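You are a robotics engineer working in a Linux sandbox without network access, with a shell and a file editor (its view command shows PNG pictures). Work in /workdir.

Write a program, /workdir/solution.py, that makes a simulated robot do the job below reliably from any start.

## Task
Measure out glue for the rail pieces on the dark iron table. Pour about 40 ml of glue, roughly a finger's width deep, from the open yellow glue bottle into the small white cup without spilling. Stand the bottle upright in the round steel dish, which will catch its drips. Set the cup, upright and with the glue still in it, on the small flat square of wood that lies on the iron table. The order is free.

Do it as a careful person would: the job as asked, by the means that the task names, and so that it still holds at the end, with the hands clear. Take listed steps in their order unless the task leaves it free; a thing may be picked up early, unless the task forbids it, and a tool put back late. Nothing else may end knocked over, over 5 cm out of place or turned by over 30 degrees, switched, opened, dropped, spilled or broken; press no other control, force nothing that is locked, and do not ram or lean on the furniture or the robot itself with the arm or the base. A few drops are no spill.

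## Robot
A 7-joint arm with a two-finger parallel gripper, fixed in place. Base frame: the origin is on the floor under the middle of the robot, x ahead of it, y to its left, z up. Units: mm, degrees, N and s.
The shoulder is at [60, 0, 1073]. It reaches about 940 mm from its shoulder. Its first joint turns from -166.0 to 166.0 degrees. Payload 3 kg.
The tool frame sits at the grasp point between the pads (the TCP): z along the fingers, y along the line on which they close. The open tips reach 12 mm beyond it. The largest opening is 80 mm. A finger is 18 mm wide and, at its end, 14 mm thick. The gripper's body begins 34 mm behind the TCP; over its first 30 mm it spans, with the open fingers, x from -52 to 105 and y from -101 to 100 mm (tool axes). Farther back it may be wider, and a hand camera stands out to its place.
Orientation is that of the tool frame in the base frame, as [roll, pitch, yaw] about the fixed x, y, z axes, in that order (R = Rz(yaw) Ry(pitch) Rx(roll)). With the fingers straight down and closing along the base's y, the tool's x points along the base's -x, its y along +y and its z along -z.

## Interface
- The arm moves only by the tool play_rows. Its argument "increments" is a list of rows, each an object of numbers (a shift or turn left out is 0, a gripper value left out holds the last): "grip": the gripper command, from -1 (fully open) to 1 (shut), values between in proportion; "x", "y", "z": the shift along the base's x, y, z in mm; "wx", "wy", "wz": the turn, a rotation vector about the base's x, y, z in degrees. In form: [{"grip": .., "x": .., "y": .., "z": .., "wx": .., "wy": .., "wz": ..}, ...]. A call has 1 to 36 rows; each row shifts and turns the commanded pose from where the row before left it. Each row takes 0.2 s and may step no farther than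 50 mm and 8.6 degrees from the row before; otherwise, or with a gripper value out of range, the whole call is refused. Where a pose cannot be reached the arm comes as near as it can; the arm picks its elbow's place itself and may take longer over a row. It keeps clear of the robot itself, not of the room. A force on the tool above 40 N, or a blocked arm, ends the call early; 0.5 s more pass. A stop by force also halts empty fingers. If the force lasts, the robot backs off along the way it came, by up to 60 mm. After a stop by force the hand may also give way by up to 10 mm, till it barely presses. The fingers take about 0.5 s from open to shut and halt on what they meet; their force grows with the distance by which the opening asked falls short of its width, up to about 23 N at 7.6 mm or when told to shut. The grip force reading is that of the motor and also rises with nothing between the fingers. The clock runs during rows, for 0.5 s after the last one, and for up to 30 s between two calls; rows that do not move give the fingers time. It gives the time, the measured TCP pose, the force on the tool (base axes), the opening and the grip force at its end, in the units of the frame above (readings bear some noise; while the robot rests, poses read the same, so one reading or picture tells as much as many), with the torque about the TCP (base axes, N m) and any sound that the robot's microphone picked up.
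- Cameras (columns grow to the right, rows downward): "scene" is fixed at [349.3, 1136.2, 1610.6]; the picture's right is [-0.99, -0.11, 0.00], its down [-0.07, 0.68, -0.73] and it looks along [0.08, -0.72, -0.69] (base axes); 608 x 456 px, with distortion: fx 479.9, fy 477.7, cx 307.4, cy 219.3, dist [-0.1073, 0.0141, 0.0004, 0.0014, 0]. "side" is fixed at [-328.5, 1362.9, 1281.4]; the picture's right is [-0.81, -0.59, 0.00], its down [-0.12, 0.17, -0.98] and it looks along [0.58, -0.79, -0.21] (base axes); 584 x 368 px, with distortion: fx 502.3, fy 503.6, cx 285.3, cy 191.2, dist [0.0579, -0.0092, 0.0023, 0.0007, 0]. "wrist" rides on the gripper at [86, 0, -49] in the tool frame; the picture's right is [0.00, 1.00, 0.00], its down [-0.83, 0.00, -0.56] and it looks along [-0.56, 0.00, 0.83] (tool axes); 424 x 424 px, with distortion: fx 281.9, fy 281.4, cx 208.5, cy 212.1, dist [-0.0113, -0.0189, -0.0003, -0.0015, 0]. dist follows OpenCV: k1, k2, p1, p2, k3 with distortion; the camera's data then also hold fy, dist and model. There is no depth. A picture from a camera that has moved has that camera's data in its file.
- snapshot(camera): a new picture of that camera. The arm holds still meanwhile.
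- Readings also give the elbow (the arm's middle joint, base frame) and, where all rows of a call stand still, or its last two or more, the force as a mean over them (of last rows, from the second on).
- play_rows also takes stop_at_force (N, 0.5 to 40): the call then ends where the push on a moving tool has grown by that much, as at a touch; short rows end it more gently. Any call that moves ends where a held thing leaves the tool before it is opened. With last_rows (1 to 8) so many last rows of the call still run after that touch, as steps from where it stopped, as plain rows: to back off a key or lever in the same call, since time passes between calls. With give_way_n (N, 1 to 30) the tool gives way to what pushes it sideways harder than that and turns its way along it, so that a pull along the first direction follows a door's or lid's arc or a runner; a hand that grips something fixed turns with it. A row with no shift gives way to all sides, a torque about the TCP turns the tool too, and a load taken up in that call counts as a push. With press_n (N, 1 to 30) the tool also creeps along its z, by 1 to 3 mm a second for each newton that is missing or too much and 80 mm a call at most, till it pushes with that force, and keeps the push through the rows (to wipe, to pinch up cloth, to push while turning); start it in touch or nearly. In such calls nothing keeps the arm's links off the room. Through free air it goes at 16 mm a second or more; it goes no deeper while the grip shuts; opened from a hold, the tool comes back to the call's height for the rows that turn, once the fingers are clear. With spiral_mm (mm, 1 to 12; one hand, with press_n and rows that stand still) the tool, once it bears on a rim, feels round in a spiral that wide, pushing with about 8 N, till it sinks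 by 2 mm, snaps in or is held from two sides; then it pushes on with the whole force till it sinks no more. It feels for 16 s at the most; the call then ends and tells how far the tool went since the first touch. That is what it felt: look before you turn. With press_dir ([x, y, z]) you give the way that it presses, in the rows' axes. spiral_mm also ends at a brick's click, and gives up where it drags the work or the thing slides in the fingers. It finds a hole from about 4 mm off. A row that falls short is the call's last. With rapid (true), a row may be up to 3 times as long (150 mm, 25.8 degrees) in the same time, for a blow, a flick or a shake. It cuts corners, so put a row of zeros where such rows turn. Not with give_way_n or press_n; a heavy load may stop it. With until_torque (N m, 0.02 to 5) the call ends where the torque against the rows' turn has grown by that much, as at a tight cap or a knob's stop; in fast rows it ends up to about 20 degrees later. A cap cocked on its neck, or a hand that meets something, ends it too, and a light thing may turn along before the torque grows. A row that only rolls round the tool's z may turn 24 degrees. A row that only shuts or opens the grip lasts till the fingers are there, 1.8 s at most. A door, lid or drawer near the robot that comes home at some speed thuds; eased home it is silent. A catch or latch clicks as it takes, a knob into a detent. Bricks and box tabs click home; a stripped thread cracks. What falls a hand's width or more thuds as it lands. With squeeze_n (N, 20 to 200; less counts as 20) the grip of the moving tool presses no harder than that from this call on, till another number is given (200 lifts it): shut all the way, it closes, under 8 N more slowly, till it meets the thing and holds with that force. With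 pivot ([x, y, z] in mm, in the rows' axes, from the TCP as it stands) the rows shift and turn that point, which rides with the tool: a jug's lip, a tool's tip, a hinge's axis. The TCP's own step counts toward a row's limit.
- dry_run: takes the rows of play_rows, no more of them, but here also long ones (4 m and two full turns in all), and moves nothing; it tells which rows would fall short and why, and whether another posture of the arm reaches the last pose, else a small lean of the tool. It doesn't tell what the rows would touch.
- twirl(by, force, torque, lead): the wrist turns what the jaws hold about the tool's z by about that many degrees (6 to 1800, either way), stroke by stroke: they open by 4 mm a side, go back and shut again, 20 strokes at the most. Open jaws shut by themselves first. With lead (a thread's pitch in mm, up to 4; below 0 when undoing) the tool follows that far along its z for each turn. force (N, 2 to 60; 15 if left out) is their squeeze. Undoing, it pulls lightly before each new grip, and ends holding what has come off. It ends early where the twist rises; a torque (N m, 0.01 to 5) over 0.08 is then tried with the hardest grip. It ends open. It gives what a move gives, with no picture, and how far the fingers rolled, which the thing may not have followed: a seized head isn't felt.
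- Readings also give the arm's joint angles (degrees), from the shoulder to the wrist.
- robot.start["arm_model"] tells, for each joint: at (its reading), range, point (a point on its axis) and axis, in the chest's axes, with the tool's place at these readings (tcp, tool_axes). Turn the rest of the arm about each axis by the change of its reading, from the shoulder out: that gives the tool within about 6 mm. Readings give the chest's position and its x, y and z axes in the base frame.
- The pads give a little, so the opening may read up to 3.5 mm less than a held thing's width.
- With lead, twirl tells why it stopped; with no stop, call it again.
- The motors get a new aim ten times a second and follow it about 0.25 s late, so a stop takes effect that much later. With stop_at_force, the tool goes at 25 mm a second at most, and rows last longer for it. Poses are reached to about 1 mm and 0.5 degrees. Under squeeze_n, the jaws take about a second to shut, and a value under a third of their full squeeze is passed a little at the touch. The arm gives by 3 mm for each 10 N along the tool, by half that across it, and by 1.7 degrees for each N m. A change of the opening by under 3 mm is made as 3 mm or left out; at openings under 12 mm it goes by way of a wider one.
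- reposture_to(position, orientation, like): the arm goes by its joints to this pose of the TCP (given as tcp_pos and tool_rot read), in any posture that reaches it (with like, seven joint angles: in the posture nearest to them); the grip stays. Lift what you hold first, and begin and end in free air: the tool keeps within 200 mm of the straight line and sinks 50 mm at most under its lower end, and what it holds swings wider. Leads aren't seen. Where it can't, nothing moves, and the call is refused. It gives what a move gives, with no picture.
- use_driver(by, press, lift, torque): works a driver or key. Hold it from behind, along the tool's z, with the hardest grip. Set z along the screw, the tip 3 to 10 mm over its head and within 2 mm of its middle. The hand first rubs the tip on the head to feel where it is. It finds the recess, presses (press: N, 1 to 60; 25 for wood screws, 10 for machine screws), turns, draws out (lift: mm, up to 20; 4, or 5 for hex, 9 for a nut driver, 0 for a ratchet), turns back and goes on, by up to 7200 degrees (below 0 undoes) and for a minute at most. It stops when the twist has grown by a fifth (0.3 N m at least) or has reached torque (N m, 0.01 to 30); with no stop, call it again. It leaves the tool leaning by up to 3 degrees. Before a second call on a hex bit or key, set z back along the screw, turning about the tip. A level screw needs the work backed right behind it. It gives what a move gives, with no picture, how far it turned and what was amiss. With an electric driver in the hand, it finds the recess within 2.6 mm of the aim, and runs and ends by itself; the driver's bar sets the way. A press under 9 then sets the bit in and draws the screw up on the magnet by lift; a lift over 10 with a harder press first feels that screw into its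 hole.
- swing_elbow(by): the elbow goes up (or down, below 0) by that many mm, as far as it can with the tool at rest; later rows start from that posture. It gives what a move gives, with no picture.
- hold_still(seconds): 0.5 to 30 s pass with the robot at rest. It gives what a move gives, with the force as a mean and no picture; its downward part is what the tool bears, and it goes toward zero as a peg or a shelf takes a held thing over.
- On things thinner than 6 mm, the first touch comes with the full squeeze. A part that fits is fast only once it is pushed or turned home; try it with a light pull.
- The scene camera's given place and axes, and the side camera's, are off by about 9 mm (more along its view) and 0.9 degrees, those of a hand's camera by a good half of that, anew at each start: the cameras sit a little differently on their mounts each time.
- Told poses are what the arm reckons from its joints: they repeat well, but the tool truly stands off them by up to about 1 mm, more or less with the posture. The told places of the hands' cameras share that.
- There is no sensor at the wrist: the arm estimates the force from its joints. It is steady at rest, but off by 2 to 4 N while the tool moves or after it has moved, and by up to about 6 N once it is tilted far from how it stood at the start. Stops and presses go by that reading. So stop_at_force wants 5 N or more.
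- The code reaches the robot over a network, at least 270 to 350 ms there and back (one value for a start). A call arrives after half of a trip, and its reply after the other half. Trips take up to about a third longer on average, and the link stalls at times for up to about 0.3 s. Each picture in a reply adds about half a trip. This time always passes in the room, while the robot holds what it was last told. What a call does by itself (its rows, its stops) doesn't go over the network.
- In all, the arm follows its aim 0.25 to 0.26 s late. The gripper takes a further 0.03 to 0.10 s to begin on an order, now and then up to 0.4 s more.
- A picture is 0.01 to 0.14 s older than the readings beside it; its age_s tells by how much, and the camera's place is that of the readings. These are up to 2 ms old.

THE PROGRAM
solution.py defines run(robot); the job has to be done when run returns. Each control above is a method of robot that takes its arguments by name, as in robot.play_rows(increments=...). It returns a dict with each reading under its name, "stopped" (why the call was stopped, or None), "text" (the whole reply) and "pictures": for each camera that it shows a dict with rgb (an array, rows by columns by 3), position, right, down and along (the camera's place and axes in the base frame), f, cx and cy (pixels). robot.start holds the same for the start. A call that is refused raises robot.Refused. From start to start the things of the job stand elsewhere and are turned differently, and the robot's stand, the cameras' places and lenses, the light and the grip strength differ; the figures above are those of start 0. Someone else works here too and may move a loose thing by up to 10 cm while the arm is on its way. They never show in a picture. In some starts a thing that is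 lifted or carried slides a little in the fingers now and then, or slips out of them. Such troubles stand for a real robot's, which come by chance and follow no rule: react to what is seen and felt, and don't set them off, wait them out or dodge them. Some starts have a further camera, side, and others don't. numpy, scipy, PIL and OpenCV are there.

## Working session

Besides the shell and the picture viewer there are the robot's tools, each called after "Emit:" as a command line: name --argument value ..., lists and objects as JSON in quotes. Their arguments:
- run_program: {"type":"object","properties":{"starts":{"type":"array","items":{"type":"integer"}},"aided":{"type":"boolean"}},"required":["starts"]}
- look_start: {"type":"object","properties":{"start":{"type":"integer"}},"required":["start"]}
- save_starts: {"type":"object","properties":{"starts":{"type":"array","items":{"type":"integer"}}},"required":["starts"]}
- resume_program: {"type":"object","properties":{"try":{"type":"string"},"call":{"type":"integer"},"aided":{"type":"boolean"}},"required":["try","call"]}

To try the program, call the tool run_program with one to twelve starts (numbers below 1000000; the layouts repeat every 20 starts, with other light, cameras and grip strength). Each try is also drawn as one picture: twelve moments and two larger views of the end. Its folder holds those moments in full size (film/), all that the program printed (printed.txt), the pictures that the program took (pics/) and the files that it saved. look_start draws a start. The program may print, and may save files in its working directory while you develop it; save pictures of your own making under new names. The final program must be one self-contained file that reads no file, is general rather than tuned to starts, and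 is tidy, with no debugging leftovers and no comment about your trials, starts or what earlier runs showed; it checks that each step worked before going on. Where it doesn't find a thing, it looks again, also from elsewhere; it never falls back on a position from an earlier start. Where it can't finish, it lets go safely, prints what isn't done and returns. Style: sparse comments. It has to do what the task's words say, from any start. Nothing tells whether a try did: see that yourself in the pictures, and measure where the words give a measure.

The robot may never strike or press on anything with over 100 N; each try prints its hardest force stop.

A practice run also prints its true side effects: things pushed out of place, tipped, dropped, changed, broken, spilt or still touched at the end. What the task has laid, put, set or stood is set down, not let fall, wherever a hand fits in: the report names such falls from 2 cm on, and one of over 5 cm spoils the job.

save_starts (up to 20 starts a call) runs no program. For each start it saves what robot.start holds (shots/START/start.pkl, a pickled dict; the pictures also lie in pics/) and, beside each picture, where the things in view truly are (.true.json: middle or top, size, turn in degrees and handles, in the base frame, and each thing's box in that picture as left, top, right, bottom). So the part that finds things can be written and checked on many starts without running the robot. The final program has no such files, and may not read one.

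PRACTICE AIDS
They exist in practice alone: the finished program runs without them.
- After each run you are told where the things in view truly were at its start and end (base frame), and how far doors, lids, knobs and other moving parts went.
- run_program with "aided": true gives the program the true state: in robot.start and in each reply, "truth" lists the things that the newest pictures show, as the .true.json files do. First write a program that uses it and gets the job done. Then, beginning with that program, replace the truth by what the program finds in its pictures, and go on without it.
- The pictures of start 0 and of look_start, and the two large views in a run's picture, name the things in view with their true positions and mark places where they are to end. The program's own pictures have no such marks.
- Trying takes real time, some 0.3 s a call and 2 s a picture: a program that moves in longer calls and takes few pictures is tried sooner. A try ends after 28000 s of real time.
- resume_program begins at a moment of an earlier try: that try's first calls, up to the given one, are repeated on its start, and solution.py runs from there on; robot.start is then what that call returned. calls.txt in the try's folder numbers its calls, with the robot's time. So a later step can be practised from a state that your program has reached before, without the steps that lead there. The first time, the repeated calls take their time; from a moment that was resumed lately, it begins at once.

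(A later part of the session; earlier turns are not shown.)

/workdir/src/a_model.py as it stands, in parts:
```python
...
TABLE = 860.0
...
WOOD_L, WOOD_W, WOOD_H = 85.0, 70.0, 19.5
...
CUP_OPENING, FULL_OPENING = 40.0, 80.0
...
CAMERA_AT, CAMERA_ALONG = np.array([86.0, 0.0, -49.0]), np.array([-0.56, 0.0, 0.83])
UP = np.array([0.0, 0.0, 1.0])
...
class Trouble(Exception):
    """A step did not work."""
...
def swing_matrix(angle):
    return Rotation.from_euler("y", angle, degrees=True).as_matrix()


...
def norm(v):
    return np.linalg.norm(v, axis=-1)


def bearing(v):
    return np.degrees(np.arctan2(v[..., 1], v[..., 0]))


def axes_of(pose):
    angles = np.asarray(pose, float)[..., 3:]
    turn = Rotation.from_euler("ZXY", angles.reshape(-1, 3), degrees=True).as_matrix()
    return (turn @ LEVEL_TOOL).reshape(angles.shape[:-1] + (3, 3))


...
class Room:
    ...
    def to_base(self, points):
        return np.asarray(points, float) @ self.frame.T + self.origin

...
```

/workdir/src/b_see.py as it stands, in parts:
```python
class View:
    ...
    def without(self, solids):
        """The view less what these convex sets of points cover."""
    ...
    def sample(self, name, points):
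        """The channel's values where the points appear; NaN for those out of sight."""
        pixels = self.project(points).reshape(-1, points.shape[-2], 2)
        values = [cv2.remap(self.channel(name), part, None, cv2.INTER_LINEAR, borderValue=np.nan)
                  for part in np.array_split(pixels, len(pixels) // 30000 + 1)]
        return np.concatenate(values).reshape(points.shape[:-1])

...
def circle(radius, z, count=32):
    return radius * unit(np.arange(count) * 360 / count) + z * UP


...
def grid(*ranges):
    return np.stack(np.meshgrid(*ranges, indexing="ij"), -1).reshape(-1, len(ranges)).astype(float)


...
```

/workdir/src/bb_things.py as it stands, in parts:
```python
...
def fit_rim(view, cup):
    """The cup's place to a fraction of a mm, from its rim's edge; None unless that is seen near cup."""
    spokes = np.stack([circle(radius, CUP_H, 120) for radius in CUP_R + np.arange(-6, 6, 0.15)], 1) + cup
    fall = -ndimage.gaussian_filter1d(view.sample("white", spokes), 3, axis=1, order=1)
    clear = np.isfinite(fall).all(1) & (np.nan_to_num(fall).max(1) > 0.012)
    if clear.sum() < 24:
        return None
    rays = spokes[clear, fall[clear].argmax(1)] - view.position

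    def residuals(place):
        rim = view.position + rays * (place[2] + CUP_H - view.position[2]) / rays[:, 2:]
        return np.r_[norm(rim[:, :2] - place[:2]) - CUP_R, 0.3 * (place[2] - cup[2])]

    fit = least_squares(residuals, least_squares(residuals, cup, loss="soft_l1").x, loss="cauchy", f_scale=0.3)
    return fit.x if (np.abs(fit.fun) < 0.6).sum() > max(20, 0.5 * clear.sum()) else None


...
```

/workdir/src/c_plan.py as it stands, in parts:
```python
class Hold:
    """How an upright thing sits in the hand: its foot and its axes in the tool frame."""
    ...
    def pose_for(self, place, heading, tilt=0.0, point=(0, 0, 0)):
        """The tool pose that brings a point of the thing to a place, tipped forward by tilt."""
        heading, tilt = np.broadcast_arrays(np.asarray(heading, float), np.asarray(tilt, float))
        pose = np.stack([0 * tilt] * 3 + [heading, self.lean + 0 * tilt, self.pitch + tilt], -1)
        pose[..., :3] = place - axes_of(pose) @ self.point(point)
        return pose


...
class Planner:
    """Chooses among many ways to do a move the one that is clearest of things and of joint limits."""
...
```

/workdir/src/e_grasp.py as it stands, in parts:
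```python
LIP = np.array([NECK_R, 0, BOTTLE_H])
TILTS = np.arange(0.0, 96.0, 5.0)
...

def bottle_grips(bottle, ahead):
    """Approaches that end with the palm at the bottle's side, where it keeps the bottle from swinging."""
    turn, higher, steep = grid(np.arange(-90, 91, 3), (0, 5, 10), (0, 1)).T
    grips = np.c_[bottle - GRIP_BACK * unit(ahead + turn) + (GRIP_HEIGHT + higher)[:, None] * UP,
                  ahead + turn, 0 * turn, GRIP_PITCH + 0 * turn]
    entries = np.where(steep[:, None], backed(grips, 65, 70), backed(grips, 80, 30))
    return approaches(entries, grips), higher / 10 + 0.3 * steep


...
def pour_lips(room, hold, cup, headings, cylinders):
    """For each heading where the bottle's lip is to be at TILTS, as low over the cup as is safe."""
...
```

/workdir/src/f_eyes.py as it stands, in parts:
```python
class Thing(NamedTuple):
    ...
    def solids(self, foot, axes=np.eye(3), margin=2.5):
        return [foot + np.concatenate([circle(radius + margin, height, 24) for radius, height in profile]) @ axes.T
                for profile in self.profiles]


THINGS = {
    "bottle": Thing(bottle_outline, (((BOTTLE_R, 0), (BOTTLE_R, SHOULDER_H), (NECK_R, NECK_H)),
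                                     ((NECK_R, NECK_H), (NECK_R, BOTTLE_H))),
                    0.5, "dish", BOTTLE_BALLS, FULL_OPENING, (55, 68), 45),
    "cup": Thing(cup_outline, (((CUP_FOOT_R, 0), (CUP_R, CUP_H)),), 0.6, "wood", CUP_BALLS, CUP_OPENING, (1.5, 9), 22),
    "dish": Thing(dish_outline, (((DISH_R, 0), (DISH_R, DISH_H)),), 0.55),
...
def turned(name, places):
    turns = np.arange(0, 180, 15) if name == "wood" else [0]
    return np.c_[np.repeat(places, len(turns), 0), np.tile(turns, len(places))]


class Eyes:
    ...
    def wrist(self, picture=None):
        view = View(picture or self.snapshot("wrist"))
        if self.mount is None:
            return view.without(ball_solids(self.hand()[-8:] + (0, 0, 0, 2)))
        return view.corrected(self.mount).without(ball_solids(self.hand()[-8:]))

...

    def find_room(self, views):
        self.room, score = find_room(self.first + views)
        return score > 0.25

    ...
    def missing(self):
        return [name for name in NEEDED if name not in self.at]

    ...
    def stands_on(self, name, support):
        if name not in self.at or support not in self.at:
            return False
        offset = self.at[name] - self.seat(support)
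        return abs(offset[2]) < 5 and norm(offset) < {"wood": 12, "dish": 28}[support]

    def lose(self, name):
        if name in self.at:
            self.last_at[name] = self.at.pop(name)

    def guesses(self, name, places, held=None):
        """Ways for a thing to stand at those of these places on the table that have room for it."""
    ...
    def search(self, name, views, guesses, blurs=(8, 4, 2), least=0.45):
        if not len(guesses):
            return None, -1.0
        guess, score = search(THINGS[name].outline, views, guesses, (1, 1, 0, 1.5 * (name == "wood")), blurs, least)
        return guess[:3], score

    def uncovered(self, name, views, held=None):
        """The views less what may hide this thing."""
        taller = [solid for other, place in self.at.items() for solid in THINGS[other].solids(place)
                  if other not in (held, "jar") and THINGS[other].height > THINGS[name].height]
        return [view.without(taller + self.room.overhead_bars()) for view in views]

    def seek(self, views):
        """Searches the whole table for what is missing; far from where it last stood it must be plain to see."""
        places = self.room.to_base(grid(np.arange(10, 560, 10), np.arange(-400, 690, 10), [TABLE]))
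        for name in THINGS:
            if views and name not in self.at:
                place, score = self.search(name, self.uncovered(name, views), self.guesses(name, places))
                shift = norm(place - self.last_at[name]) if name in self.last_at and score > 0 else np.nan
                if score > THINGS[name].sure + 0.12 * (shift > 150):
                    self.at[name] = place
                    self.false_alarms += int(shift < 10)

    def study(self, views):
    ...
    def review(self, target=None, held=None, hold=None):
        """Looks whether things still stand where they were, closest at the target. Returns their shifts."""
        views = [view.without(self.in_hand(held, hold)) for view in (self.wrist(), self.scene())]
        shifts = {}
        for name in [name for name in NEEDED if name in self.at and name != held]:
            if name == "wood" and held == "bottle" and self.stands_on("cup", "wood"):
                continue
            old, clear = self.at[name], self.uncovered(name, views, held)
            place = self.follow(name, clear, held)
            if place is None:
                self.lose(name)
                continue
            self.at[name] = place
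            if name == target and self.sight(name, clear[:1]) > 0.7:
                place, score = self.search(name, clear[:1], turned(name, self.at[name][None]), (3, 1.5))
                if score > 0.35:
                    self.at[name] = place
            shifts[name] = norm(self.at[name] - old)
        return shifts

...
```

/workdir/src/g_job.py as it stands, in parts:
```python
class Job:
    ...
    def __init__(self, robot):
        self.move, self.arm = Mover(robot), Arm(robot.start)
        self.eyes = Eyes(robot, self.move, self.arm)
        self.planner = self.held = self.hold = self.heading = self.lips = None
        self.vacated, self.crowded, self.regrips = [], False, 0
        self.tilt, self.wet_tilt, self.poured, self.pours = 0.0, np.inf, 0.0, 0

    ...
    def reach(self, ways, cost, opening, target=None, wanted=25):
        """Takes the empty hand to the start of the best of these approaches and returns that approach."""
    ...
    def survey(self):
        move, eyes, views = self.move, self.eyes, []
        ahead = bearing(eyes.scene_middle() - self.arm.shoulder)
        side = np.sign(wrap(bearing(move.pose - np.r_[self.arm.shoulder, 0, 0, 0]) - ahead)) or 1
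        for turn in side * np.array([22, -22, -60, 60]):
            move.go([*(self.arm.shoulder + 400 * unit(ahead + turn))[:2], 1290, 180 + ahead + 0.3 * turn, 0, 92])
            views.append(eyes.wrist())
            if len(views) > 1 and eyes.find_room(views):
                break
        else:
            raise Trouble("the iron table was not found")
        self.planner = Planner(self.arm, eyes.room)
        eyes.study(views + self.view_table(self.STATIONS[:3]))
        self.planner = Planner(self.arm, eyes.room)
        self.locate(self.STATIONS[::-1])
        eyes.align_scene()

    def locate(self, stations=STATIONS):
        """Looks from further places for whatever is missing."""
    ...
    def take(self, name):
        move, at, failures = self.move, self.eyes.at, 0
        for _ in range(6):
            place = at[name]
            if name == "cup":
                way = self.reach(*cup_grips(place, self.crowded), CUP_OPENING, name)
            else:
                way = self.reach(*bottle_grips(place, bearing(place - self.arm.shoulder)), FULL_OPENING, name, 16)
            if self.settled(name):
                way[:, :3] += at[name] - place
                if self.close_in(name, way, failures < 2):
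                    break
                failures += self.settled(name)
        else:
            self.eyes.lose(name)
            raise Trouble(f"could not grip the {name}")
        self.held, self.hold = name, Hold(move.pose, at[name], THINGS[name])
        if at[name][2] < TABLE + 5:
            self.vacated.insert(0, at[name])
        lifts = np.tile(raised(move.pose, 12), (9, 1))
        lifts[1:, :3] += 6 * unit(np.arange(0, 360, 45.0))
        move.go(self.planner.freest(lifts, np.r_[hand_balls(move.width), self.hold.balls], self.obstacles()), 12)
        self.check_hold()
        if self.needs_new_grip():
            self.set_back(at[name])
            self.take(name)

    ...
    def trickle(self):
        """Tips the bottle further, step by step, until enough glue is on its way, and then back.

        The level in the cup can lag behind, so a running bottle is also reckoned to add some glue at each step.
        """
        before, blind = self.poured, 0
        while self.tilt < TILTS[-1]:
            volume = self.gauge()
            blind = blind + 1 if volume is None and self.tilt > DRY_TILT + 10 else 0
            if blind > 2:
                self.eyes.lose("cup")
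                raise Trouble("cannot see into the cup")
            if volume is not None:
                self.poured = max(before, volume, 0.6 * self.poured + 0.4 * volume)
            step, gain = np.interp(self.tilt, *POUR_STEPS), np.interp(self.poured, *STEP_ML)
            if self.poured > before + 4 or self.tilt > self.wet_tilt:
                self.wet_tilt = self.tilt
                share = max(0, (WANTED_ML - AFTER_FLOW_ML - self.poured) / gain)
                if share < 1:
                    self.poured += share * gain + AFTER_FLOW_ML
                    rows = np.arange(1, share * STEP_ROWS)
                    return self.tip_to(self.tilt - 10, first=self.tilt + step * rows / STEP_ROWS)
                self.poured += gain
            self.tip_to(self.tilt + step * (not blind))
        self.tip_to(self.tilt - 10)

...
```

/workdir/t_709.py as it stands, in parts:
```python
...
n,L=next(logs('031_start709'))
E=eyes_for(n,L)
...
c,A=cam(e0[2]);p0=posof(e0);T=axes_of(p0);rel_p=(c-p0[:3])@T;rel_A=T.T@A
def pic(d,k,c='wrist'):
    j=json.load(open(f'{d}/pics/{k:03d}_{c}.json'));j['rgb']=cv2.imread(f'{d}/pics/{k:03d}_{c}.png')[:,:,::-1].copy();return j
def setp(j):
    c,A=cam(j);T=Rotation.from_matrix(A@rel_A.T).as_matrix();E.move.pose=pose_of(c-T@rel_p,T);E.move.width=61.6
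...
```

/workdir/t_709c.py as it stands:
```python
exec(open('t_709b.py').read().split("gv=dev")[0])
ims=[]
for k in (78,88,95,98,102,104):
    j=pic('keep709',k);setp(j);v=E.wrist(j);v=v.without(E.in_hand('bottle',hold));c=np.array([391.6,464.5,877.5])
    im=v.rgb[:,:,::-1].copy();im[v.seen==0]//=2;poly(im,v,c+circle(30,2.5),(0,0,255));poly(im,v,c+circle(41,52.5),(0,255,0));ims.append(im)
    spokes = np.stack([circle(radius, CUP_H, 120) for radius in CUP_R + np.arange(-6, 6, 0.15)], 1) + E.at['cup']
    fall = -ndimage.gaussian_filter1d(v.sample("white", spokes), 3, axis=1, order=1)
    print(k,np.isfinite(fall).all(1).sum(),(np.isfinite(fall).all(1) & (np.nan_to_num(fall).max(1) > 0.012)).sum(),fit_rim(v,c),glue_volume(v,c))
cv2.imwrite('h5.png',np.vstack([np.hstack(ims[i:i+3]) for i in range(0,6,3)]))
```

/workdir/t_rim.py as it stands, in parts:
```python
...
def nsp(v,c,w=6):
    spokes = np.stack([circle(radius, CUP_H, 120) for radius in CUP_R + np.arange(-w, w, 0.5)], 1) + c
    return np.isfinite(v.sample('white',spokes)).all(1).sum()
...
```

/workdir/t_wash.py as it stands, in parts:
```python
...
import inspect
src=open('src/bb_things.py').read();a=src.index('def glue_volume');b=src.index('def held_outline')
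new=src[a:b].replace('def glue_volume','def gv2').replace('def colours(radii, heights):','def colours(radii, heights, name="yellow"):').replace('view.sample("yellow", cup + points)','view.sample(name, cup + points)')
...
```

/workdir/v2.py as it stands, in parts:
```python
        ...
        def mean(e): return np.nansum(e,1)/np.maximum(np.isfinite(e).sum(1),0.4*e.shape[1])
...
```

```bash
cd /workdir && cat > t_geo.py <<'E'
from t_709 import *
from t_rim import nsp
j=pic('keep709',95);room=E.room;cup=room.to_base([200,400,879.5])
def test(m,h,swing=0,margin=2.5):
    p=np.r_[0,0,860+h,0,0,14.];hold=Hold(p,[3,0,860],THINGS['bottle'])
    hold.axes=swing_matrix(swing)@hold.axes;hold.foot=swing_matrix(swing)@hold.foot;hold.pitch+=swing
    lips=pour_lips(room,hold,cup,np.array([room.yaw]),[(*cup[:2],42,cup[2]+52.5)])[0];arcs=hold.pose_for(lips,room.yaw,TILTS,LIP);o=[]
    for k in (12,13,15,17):
        p=arcs[k];T=axes_of(p);A=T@rel_A;jj=dict(j,position=p[:3]+T@[86.4,0,-49.4],right=A[:,0],down=A[:,1],along=A[:,2])
        E.mount=np.r_[m,0,0,0];E.move.pose=p;E.move.width=61.6;v=E.wrist(jj);v=v.without(THINGS['bottle'].solids(p[:3]+T@hold.foot,T@hold.axes,margin))
        fl=np.isfinite(v.sample('white',np.stack([circle(r,2.5,90) for r in 29*np.linspace(.02,1,20)**.5])+cup)).mean()
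        o.append(f'{nsp(v,cup):3d}/{nsp(v,cup,4):3d}/{fl:.2f}')
    return ' '.join(o)
for m in ([0,0,0],[0,0,6],[0,3,12],[0,6,12],[0,8,0],[0,3,18],[0,-6,-10]):
    for h,s in ((100,0),(105,0),(110,0),(100,6),(110,6)): print(m,h,s,test(np.array(m,float),h,s))
E
python t_geo.py
```

```text
mount [-2.5  2.6 11.7 -0.6  0.  -0.1]
[0, 0, 0] 100 0  48/ 53/0.47  44/ 46/0.64  41/ 42/0.89  38/ 39/0.81
[0, 0, 0] 105 0  70/ 73/0.66  56/ 59/0.80  51/ 52/0.99  46/ 48/0.89
[0, 0, 0] 110 0  78/ 78/0.81  72/ 81/0.92  61/ 64/1.00  56/ 58/0.96
[0, 0, 0] 100 6  48/ 49/0.81  44/ 46/0.92  42/ 43/0.90  40/ 42/0.62
[0, 0, 0] 110 6  71/ 76/1.00  65/ 67/1.00  60/ 63/1.00  58/ 58/0.81
[0, 0, 6] 100 0  38/ 42/0.38  36/ 38/0.55  34/ 35/0.82  33/ 34/0.74
[0, 0, 6] 105 0  54/ 60/0.59  48/ 51/0.74  44/ 46/0.96  42/ 42/0.83
[0, 0, 6] 110 0  76/ 76/0.76  61/ 65/0.88  54/ 56/1.00  50/ 52/0.91
[0, 0, 6] 100 6  40/ 40/0.73  38/ 40/0.86  36/ 38/0.84  35/ 36/0.53
[0, 0, 6] 110 6  64/ 66/1.00  58/ 60/1.00  55/ 57/0.98  53/ 54/0.74
[0, 3, 12] 100 0  21/ 24/0.13  21/ 23/0.30  20/ 21/0.53  21/ 21/0.51
[0, 3, 12] 105 0  36/ 40/0.35  33/ 36/0.53  32/ 33/0.79  31/ 31/0.71
[0, 3, 12] 110 0  51/ 55/0.58  46/ 48/0.73  43/ 44/0.95  40/ 41/0.81
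[0, 3, 12] 100 6  24/ 25/0.43  22/ 25/0.57  24/ 24/0.59  21/ 24/0.40
[0, 3, 12] 110 6  50/ 51/0.89  46/ 48/0.97  44/ 45/0.90  42/ 43/0.62
[0, 6, 12] 100 0  14/ 17/0.04  14/ 17/0.18  14/ 16/0.37  16/ 16/0.36
[0, 6, 12] 105 0  29/ 32/0.22  28/ 29/0.39  26/ 28/0.65  26/ 26/0.61
[0, 6, 12] 110 0  43/ 47/0.43  39/ 41/0.60  38/ 38/0.87  35/ 36/0.77
[0, 6, 12] 100 6  17/ 18/0.27  16/ 18/0.38  18/ 18/0.42  17/ 18/0.32
[0, 6, 12] 110 6  41/ 44/0.76  40/ 40/0.88  39/ 39/0.87  37/ 37/0.56
[0, 8, 0] 100 0  29/ 32/0.17  26/ 29/0.34  26/ 27/0.61  25/ 27/0.59
[0, 8, 0] 105 0  42/ 46/0.34  38/ 41/0.52  36/ 38/0.80  34/ 36/0.77
[0, 8, 0] 110 0  58/ 69/0.52  49/ 54/0.68  45/ 47/0.92  44/ 44/0.87
[0, 8, 0] 100 6  29/ 32/0.47  29/ 29/0.63  28/ 29/0.68  28/ 28/0.47
[0, 8, 0] 110 6  53/ 55/0.82  49/ 51/0.93  47/ 48/0.95  46/ 46/0.68
[0, 3, 18] 100 0  12/ 14/0.02  12/ 13/0.16  13/ 14/0.33  13/ 14/0.32
[0, 3, 18] 105 0  26/ 29/0.24  25/ 28/0.41  25/ 25/0.65  25/ 26/0.59
[0, 3, 18] 110 0  42/ 46/0.49  38/ 41/0.65  36/ 38/0.89  34/ 35/0.74
[0, 3, 18] 100 6  14/ 15/0.25  14/ 15/0.34  14/ 14/0.37   9/ 11/0.28
[0, 3, 18] 110 6  42/ 43/0.81  39/ 41/0.92  37/ 39/0.84  31/ 36/0.53
[0, -6, -10] 100 0  78/ 78/0.80  78/ 81/0.91  62/ 66/1.00  57/ 58/0.97
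[0, -6, -10] 105 0  82/ 82/0.91  84/ 84/0.99  75/ 81/1.00  64/ 68/1.00
[0, -6, -10] 110 0  85/ 85/0.98  87/ 87/1.00  91/ 91/1.00  75/ 80/1.00
[0, -6, -10] 100 6  75/ 83/1.00  68/ 70/1.00  62/ 65/1.00  59/ 61/0.84
[0, -6, -10] 110 6  93/ 93/1.00  94/ 95/1.00  83/ 88/1.00  77/ 80/0.98
```

```bash
cd /workdir && cat > t_709d.py <<'E'
exec(open('t_709b.py').read().split("gv=dev")[0])
E.scene_mount=L[-1][5]['sm'];at=L[-1][5]['at']
E.at={'bottle':np.array([812.,347,860]),'dish':at['dish'],'wood':at['wood'],'jar':at['jar'],'cup':np.array([391.6,464.4,879.5])}
E.lose('cup')
q=[e for e in L if 'set_down' in e[0] and e[5]['held']=='bottle'][0][3]['joint angles'];E.move.q=np.array(q)
jw,js=pic('keep709',112),pic('keep709',113,'scene');setp(jw);E.snapshot=lambda c:jw if c=='wrist' else js
print(E.review('dish','bottle',hold),E.at)
V=[]
for k in (129,131,133,136,138,140,143):
    j=pic('keep709',k);setp(j);E.move.width=80;V.append(E.wrist(j))
    if len(V)>1: E.seek(V[-3:]);print(k,E.missing(),E.at.get('cup'),E.at.get('wood'))
E
python t_709d.py
```

```text
mount [-2.5  2.6 11.7 -0.6  0.  -0.1]
[ 86.4  -1.1 -49.4] [[ 0.  -0.8 -0.6]
 [ 1.   0.   0. ]
 [-0.  -0.6  0.8]]
[ 86.4   0.  -49.4]
[810.9 345.2 960.5   6.6  -0.3  13.9]
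[-96.8  -0.4  27.1]
{'dish': np.float64(0.0), 'wood': np.float64(69.60204339273699)} {'bottle': array([812., 347., 860.]), 'dish': array([426. , 631.5, 860. ]), 'wood': array([336. , 423.1, 860. ]), 'jar': array([776.2, 571.5, 860. ])}
131 ['cup'] None [336.  423.1 860. ]
133 ['cup'] None [336.  423.1 860. ]
136 ['cup'] None [336.  423.1 860. ]
138 ['cup'] None [336.  423.1 860. ]
140 ['cup'] None [336.  423.1 860. ]
143 ['cup'] None [336.  423.1 860. ]
```

```bash
cd /workdir && python - <<'E'
import re
def sub(f,a,b):
    s=open(f).read();assert s.count(a)==1,(f,a,s.count(a));open(f,'w').write(s.replace(a,b))
sub('src/bb_things.py','if clear.sum() < 24:','if clear.sum() < 16:')
sub('src/bb_things.py','> max(20, 0.5 * clear.sum())','> max(14, 0.5 * clear.sum())')
sub('src/e_grasp.py','''def bottle_grips(bottle, ahead):
    """Approaches that end with the palm at the bottle's side, where it keeps the bottle from swinging."""
    turn, higher, steep = grid(np.arange(-90, 91, 3), (0, 5, 10), (0, 1)).T
''','''def bottle_grips(bottle, ahead, rise):
    """Approaches that end with the palm at the bottle's side, where it keeps the bottle from swinging."""
    turn, higher, steep = grid(np.arange(-90, 91, 3), np.unique(np.maximum((0, 5, 10), min(rise, 12))), (0, 1)).T
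''')
sub('src/g_job.py','''                way = self.reach(*bottle_grips(place, bearing(place - self.arm.shoulder)), FULL_OPENING, name, 16)
''','''                grips = bottle_grips(place, bearing(place - self.arm.shoulder), self.grip_rise)
                way = self.reach(*grips, FULL_OPENING, name, 16)
''')
sub('src/g_job.py','''        self.vacated, self.crowded, self.regrips = [], False, 0
''','''        self.vacated, self.crowded, self.regrips, self.grip_rise = [], False, 0, 0.0
''')
sub('src/g_job.py','''        self.planner = Planner(self.arm, eyes.room)
        self.locate(self.STATIONS[::-1])
''','''        self.planner = Planner(self.arm, eyes.room)
        self.grip_rise = max(0.0, eyes.camera_sag() - 2)  # the camera has to see over the bottle's mouth
        self.locate(self.STATIONS[::-1])
''')
sub('src/g_job.py','''                self.eyes.lose("cup")
                raise Trouble("cannot see into the cup")
''','''                self.eyes.lose("cup")
                self.grip_rise += 5
                raise Trouble("cannot see into the cup")
''')
sub('src/f_eyes.py','''    def find_room(self, views):
''','''    def camera_sag(self):
        """How much nearer to the fingers' plane the wrist camera sits than it is said to."""
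        return self.mount[1] * CAMERA_ALONG[2] - self.mount[2] * CAMERA_ALONG[0]

    def find_room(self, views):
''')
sub('src/f_eyes.py','''    def seek(self, views):
        """Searches the whole table for what is missing; far from where it last stood it must be plain to see."""
        places = self.room.to_base(grid(np.arange(10, 560, 10), np.arange(-400, 690, 10), [TABLE]))
        for name in THINGS:
            if views and name not in self.at:
                place, score = self.search(name, self.uncovered(name, views), self.guesses(name, places))
                shift = norm(place - self.last_at[name]) if name in self.last_at and score > 0 else np.nan
                if score > THINGS[name].sure + 0.12 * (shift > 150):
                    self.at[name] = place
                    self.false_alarms += int(shift < 10)
''','''    def find(self, name, views, guesses):
        """Tells whether a missing thing is found; far from where it last stood it must be plain to see."""
        place, score = self.search(name, self.uncovered(name, views), guesses)
        shift = norm(place - self.last_at[name]) if name in self.last_at and score > 0 else np.nan
        if score > THINGS[name].sure + 0.12 * (shift > 150):
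            self.at[name] = place
            self.false_alarms += int(shift < 10)
        return name in self.at

    def seek(self, views):
        """Searches the whole table for what is missing."""
        places = self.room.to_base(grid(np.arange(10, 560, 10), np.arange(-400, 690, 10), [TABLE]))
        for name in THINGS:
            if views and name not in self.at:
                self.find(name, views, self.guesses(name, places))
        if self.cup_lost_from_wood() and self.find("cup", views, turned("cup", places + WOOD_H * UP)):
            self.at["wood"] = self.at["cup"] - WOOD_H * UP  # they were moved together
''')
sub('src/f_eyes.py','''    def lose(self, name):
''','''    def cup_lost_from_wood(self):
        return "cup" not in self.at and "cup" in self.last_at and self.last_at["cup"][2] > TABLE + 5

    def lose(self, name):
''')
sub('src/f_eyes.py','''            if name == "wood" and held == "bottle" and self.stands_on("cup", "wood"):
''','''            if name == "wood" and (held == "bottle" and self.stands_on("cup", "wood") or self.cup_lost_from_wood()):
''')
E
python t_709d.py | tail -7; sed -i 's/^E.lose(.cup.)$/E.lose("cup");E.at["wood"]=E.at["wood"]+float(sys.argv[1])*np.array([1,0,0])/' t_709d.py; python t_709d.py 70 | tail -7; python t_709c.py | tail -6; cat src/*.py | awk 'length>120'
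```

```text
{'dish': np.float64(0.0)} {'bottle': array([812., 347., 860.]), 'dish': array([426. , 631.5, 860. ]), 'wood': array([392. , 464.4, 860. ]), 'jar': array([776.2, 571.5, 860. ])}
131 [] [392.6 466.4 879.5] [392.  464.4 860. ]
133 [] [392.6 466.4 879.5] [392.  464.4 860. ]
136 [] [392.6 466.4 879.5] [392.  464.4 860. ]
138 [] [392.6 466.4 879.5] [392.  464.4 860. ]
140 [] [392.6 466.4 879.5] [392.  464.4 860. ]
143 [] [392.6 466.4 879.5] [392.  464.4 860. ]
{'dish': np.float64(0.0)} {'bottle': array([812., 347., 860.]), 'dish': array([426. , 631.5, 860. ]), 'wood': array([462. , 464.4, 860. ]), 'jar': array([776.2, 571.5, 860. ])}
131 [] [392.6 466.4 879.5] [392.6 466.4 860. ]
133 [] [392.6 466.4 879.5] [392.6 466.4 860. ]
136 [] [392.6 466.4 879.5] [392.6 466.4 860. ]
138 [] [392.6 466.4 879.5] [392.6 466.4 860. ]
140 [] [392.6 466.4 879.5] [392.6 466.4 860. ]
143 [] [392.6 466.4 879.5] [392.6 466.4 860. ]
78 25 25 [391.6 464.3 877.5] None
88 25 25 [391.4 464.5 877.9] None
95 22 22 [391.2 464.4 877.8] 0.0
98 22 22 [391.3 464.4 877.7] 0.0
102 22 22 [391.5 464.2 877.6] 0.0
104 22 22 [391.5 464.2 877.6] 0.0
```

```bash
cd /workdir && python - <<'E'
def sub(f,a,b):
    s=open(f).read();assert s.count(a)==1,(f,a,s.count(a));open(f,'w').write(s.replace(a,b))
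sub('src/f_eyes.py',"How much nearer to the fingers' plane the wrist camera sits than it is said to.","How much lower on the level hand the wrist camera sits than it is said to.")
sub('src/f_eyes.py','if views and name not in self.at:','if name not in self.at:')
E
python - <<'E'
import cv2,numpy as np,glob
# last wrist pictures of the nine finished tries
ims=[]
for k in range(700,709):
    f=sorted(glob.glob(f'/workdir/runs/030_start{k}/pics/*_wrist.png'))[-1];im=cv2.imread(f);cv2.putText(im,str(k),(5,20),0,.7,(0,0,255),2);ims.append(im)
cv2.imwrite('/workdir/h5.png',np.vstack([np.hstack(ims[i:i+3]) for i in (0,3,6)]))
E
cat src/*.py z_log.py > solution.py
```

```text
(no output)
```

View /workdir/h5.png

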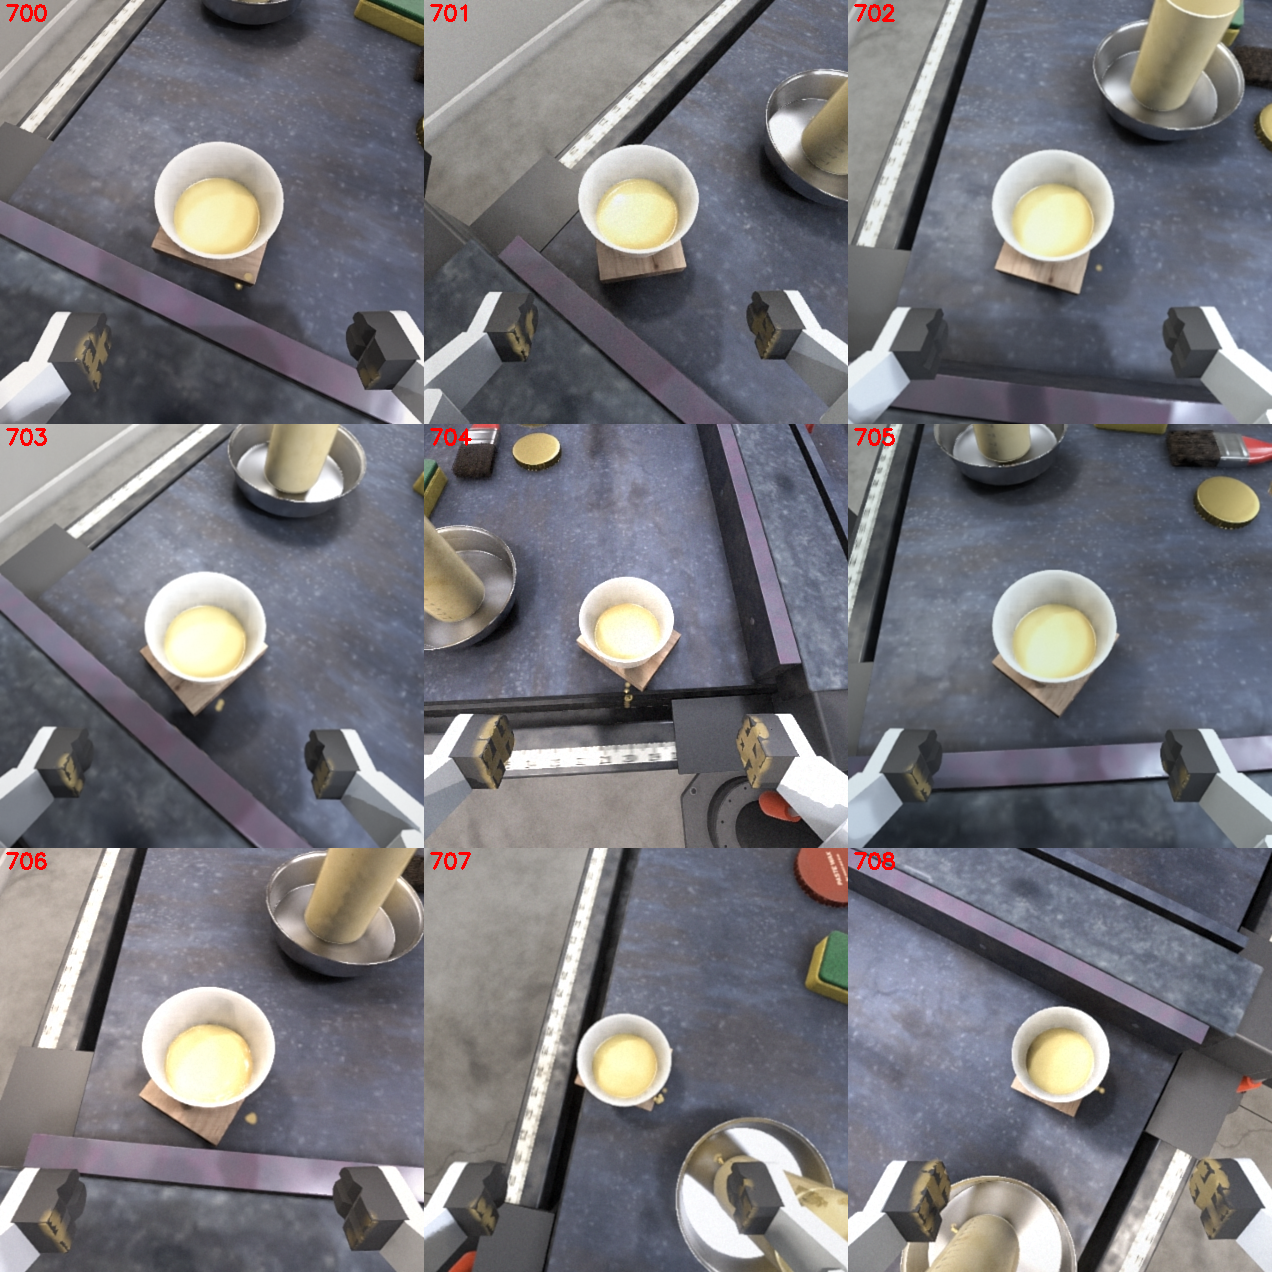

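```bash
cd /workdir && rm -rf runs/*/pics
```

```text
(no output)
```

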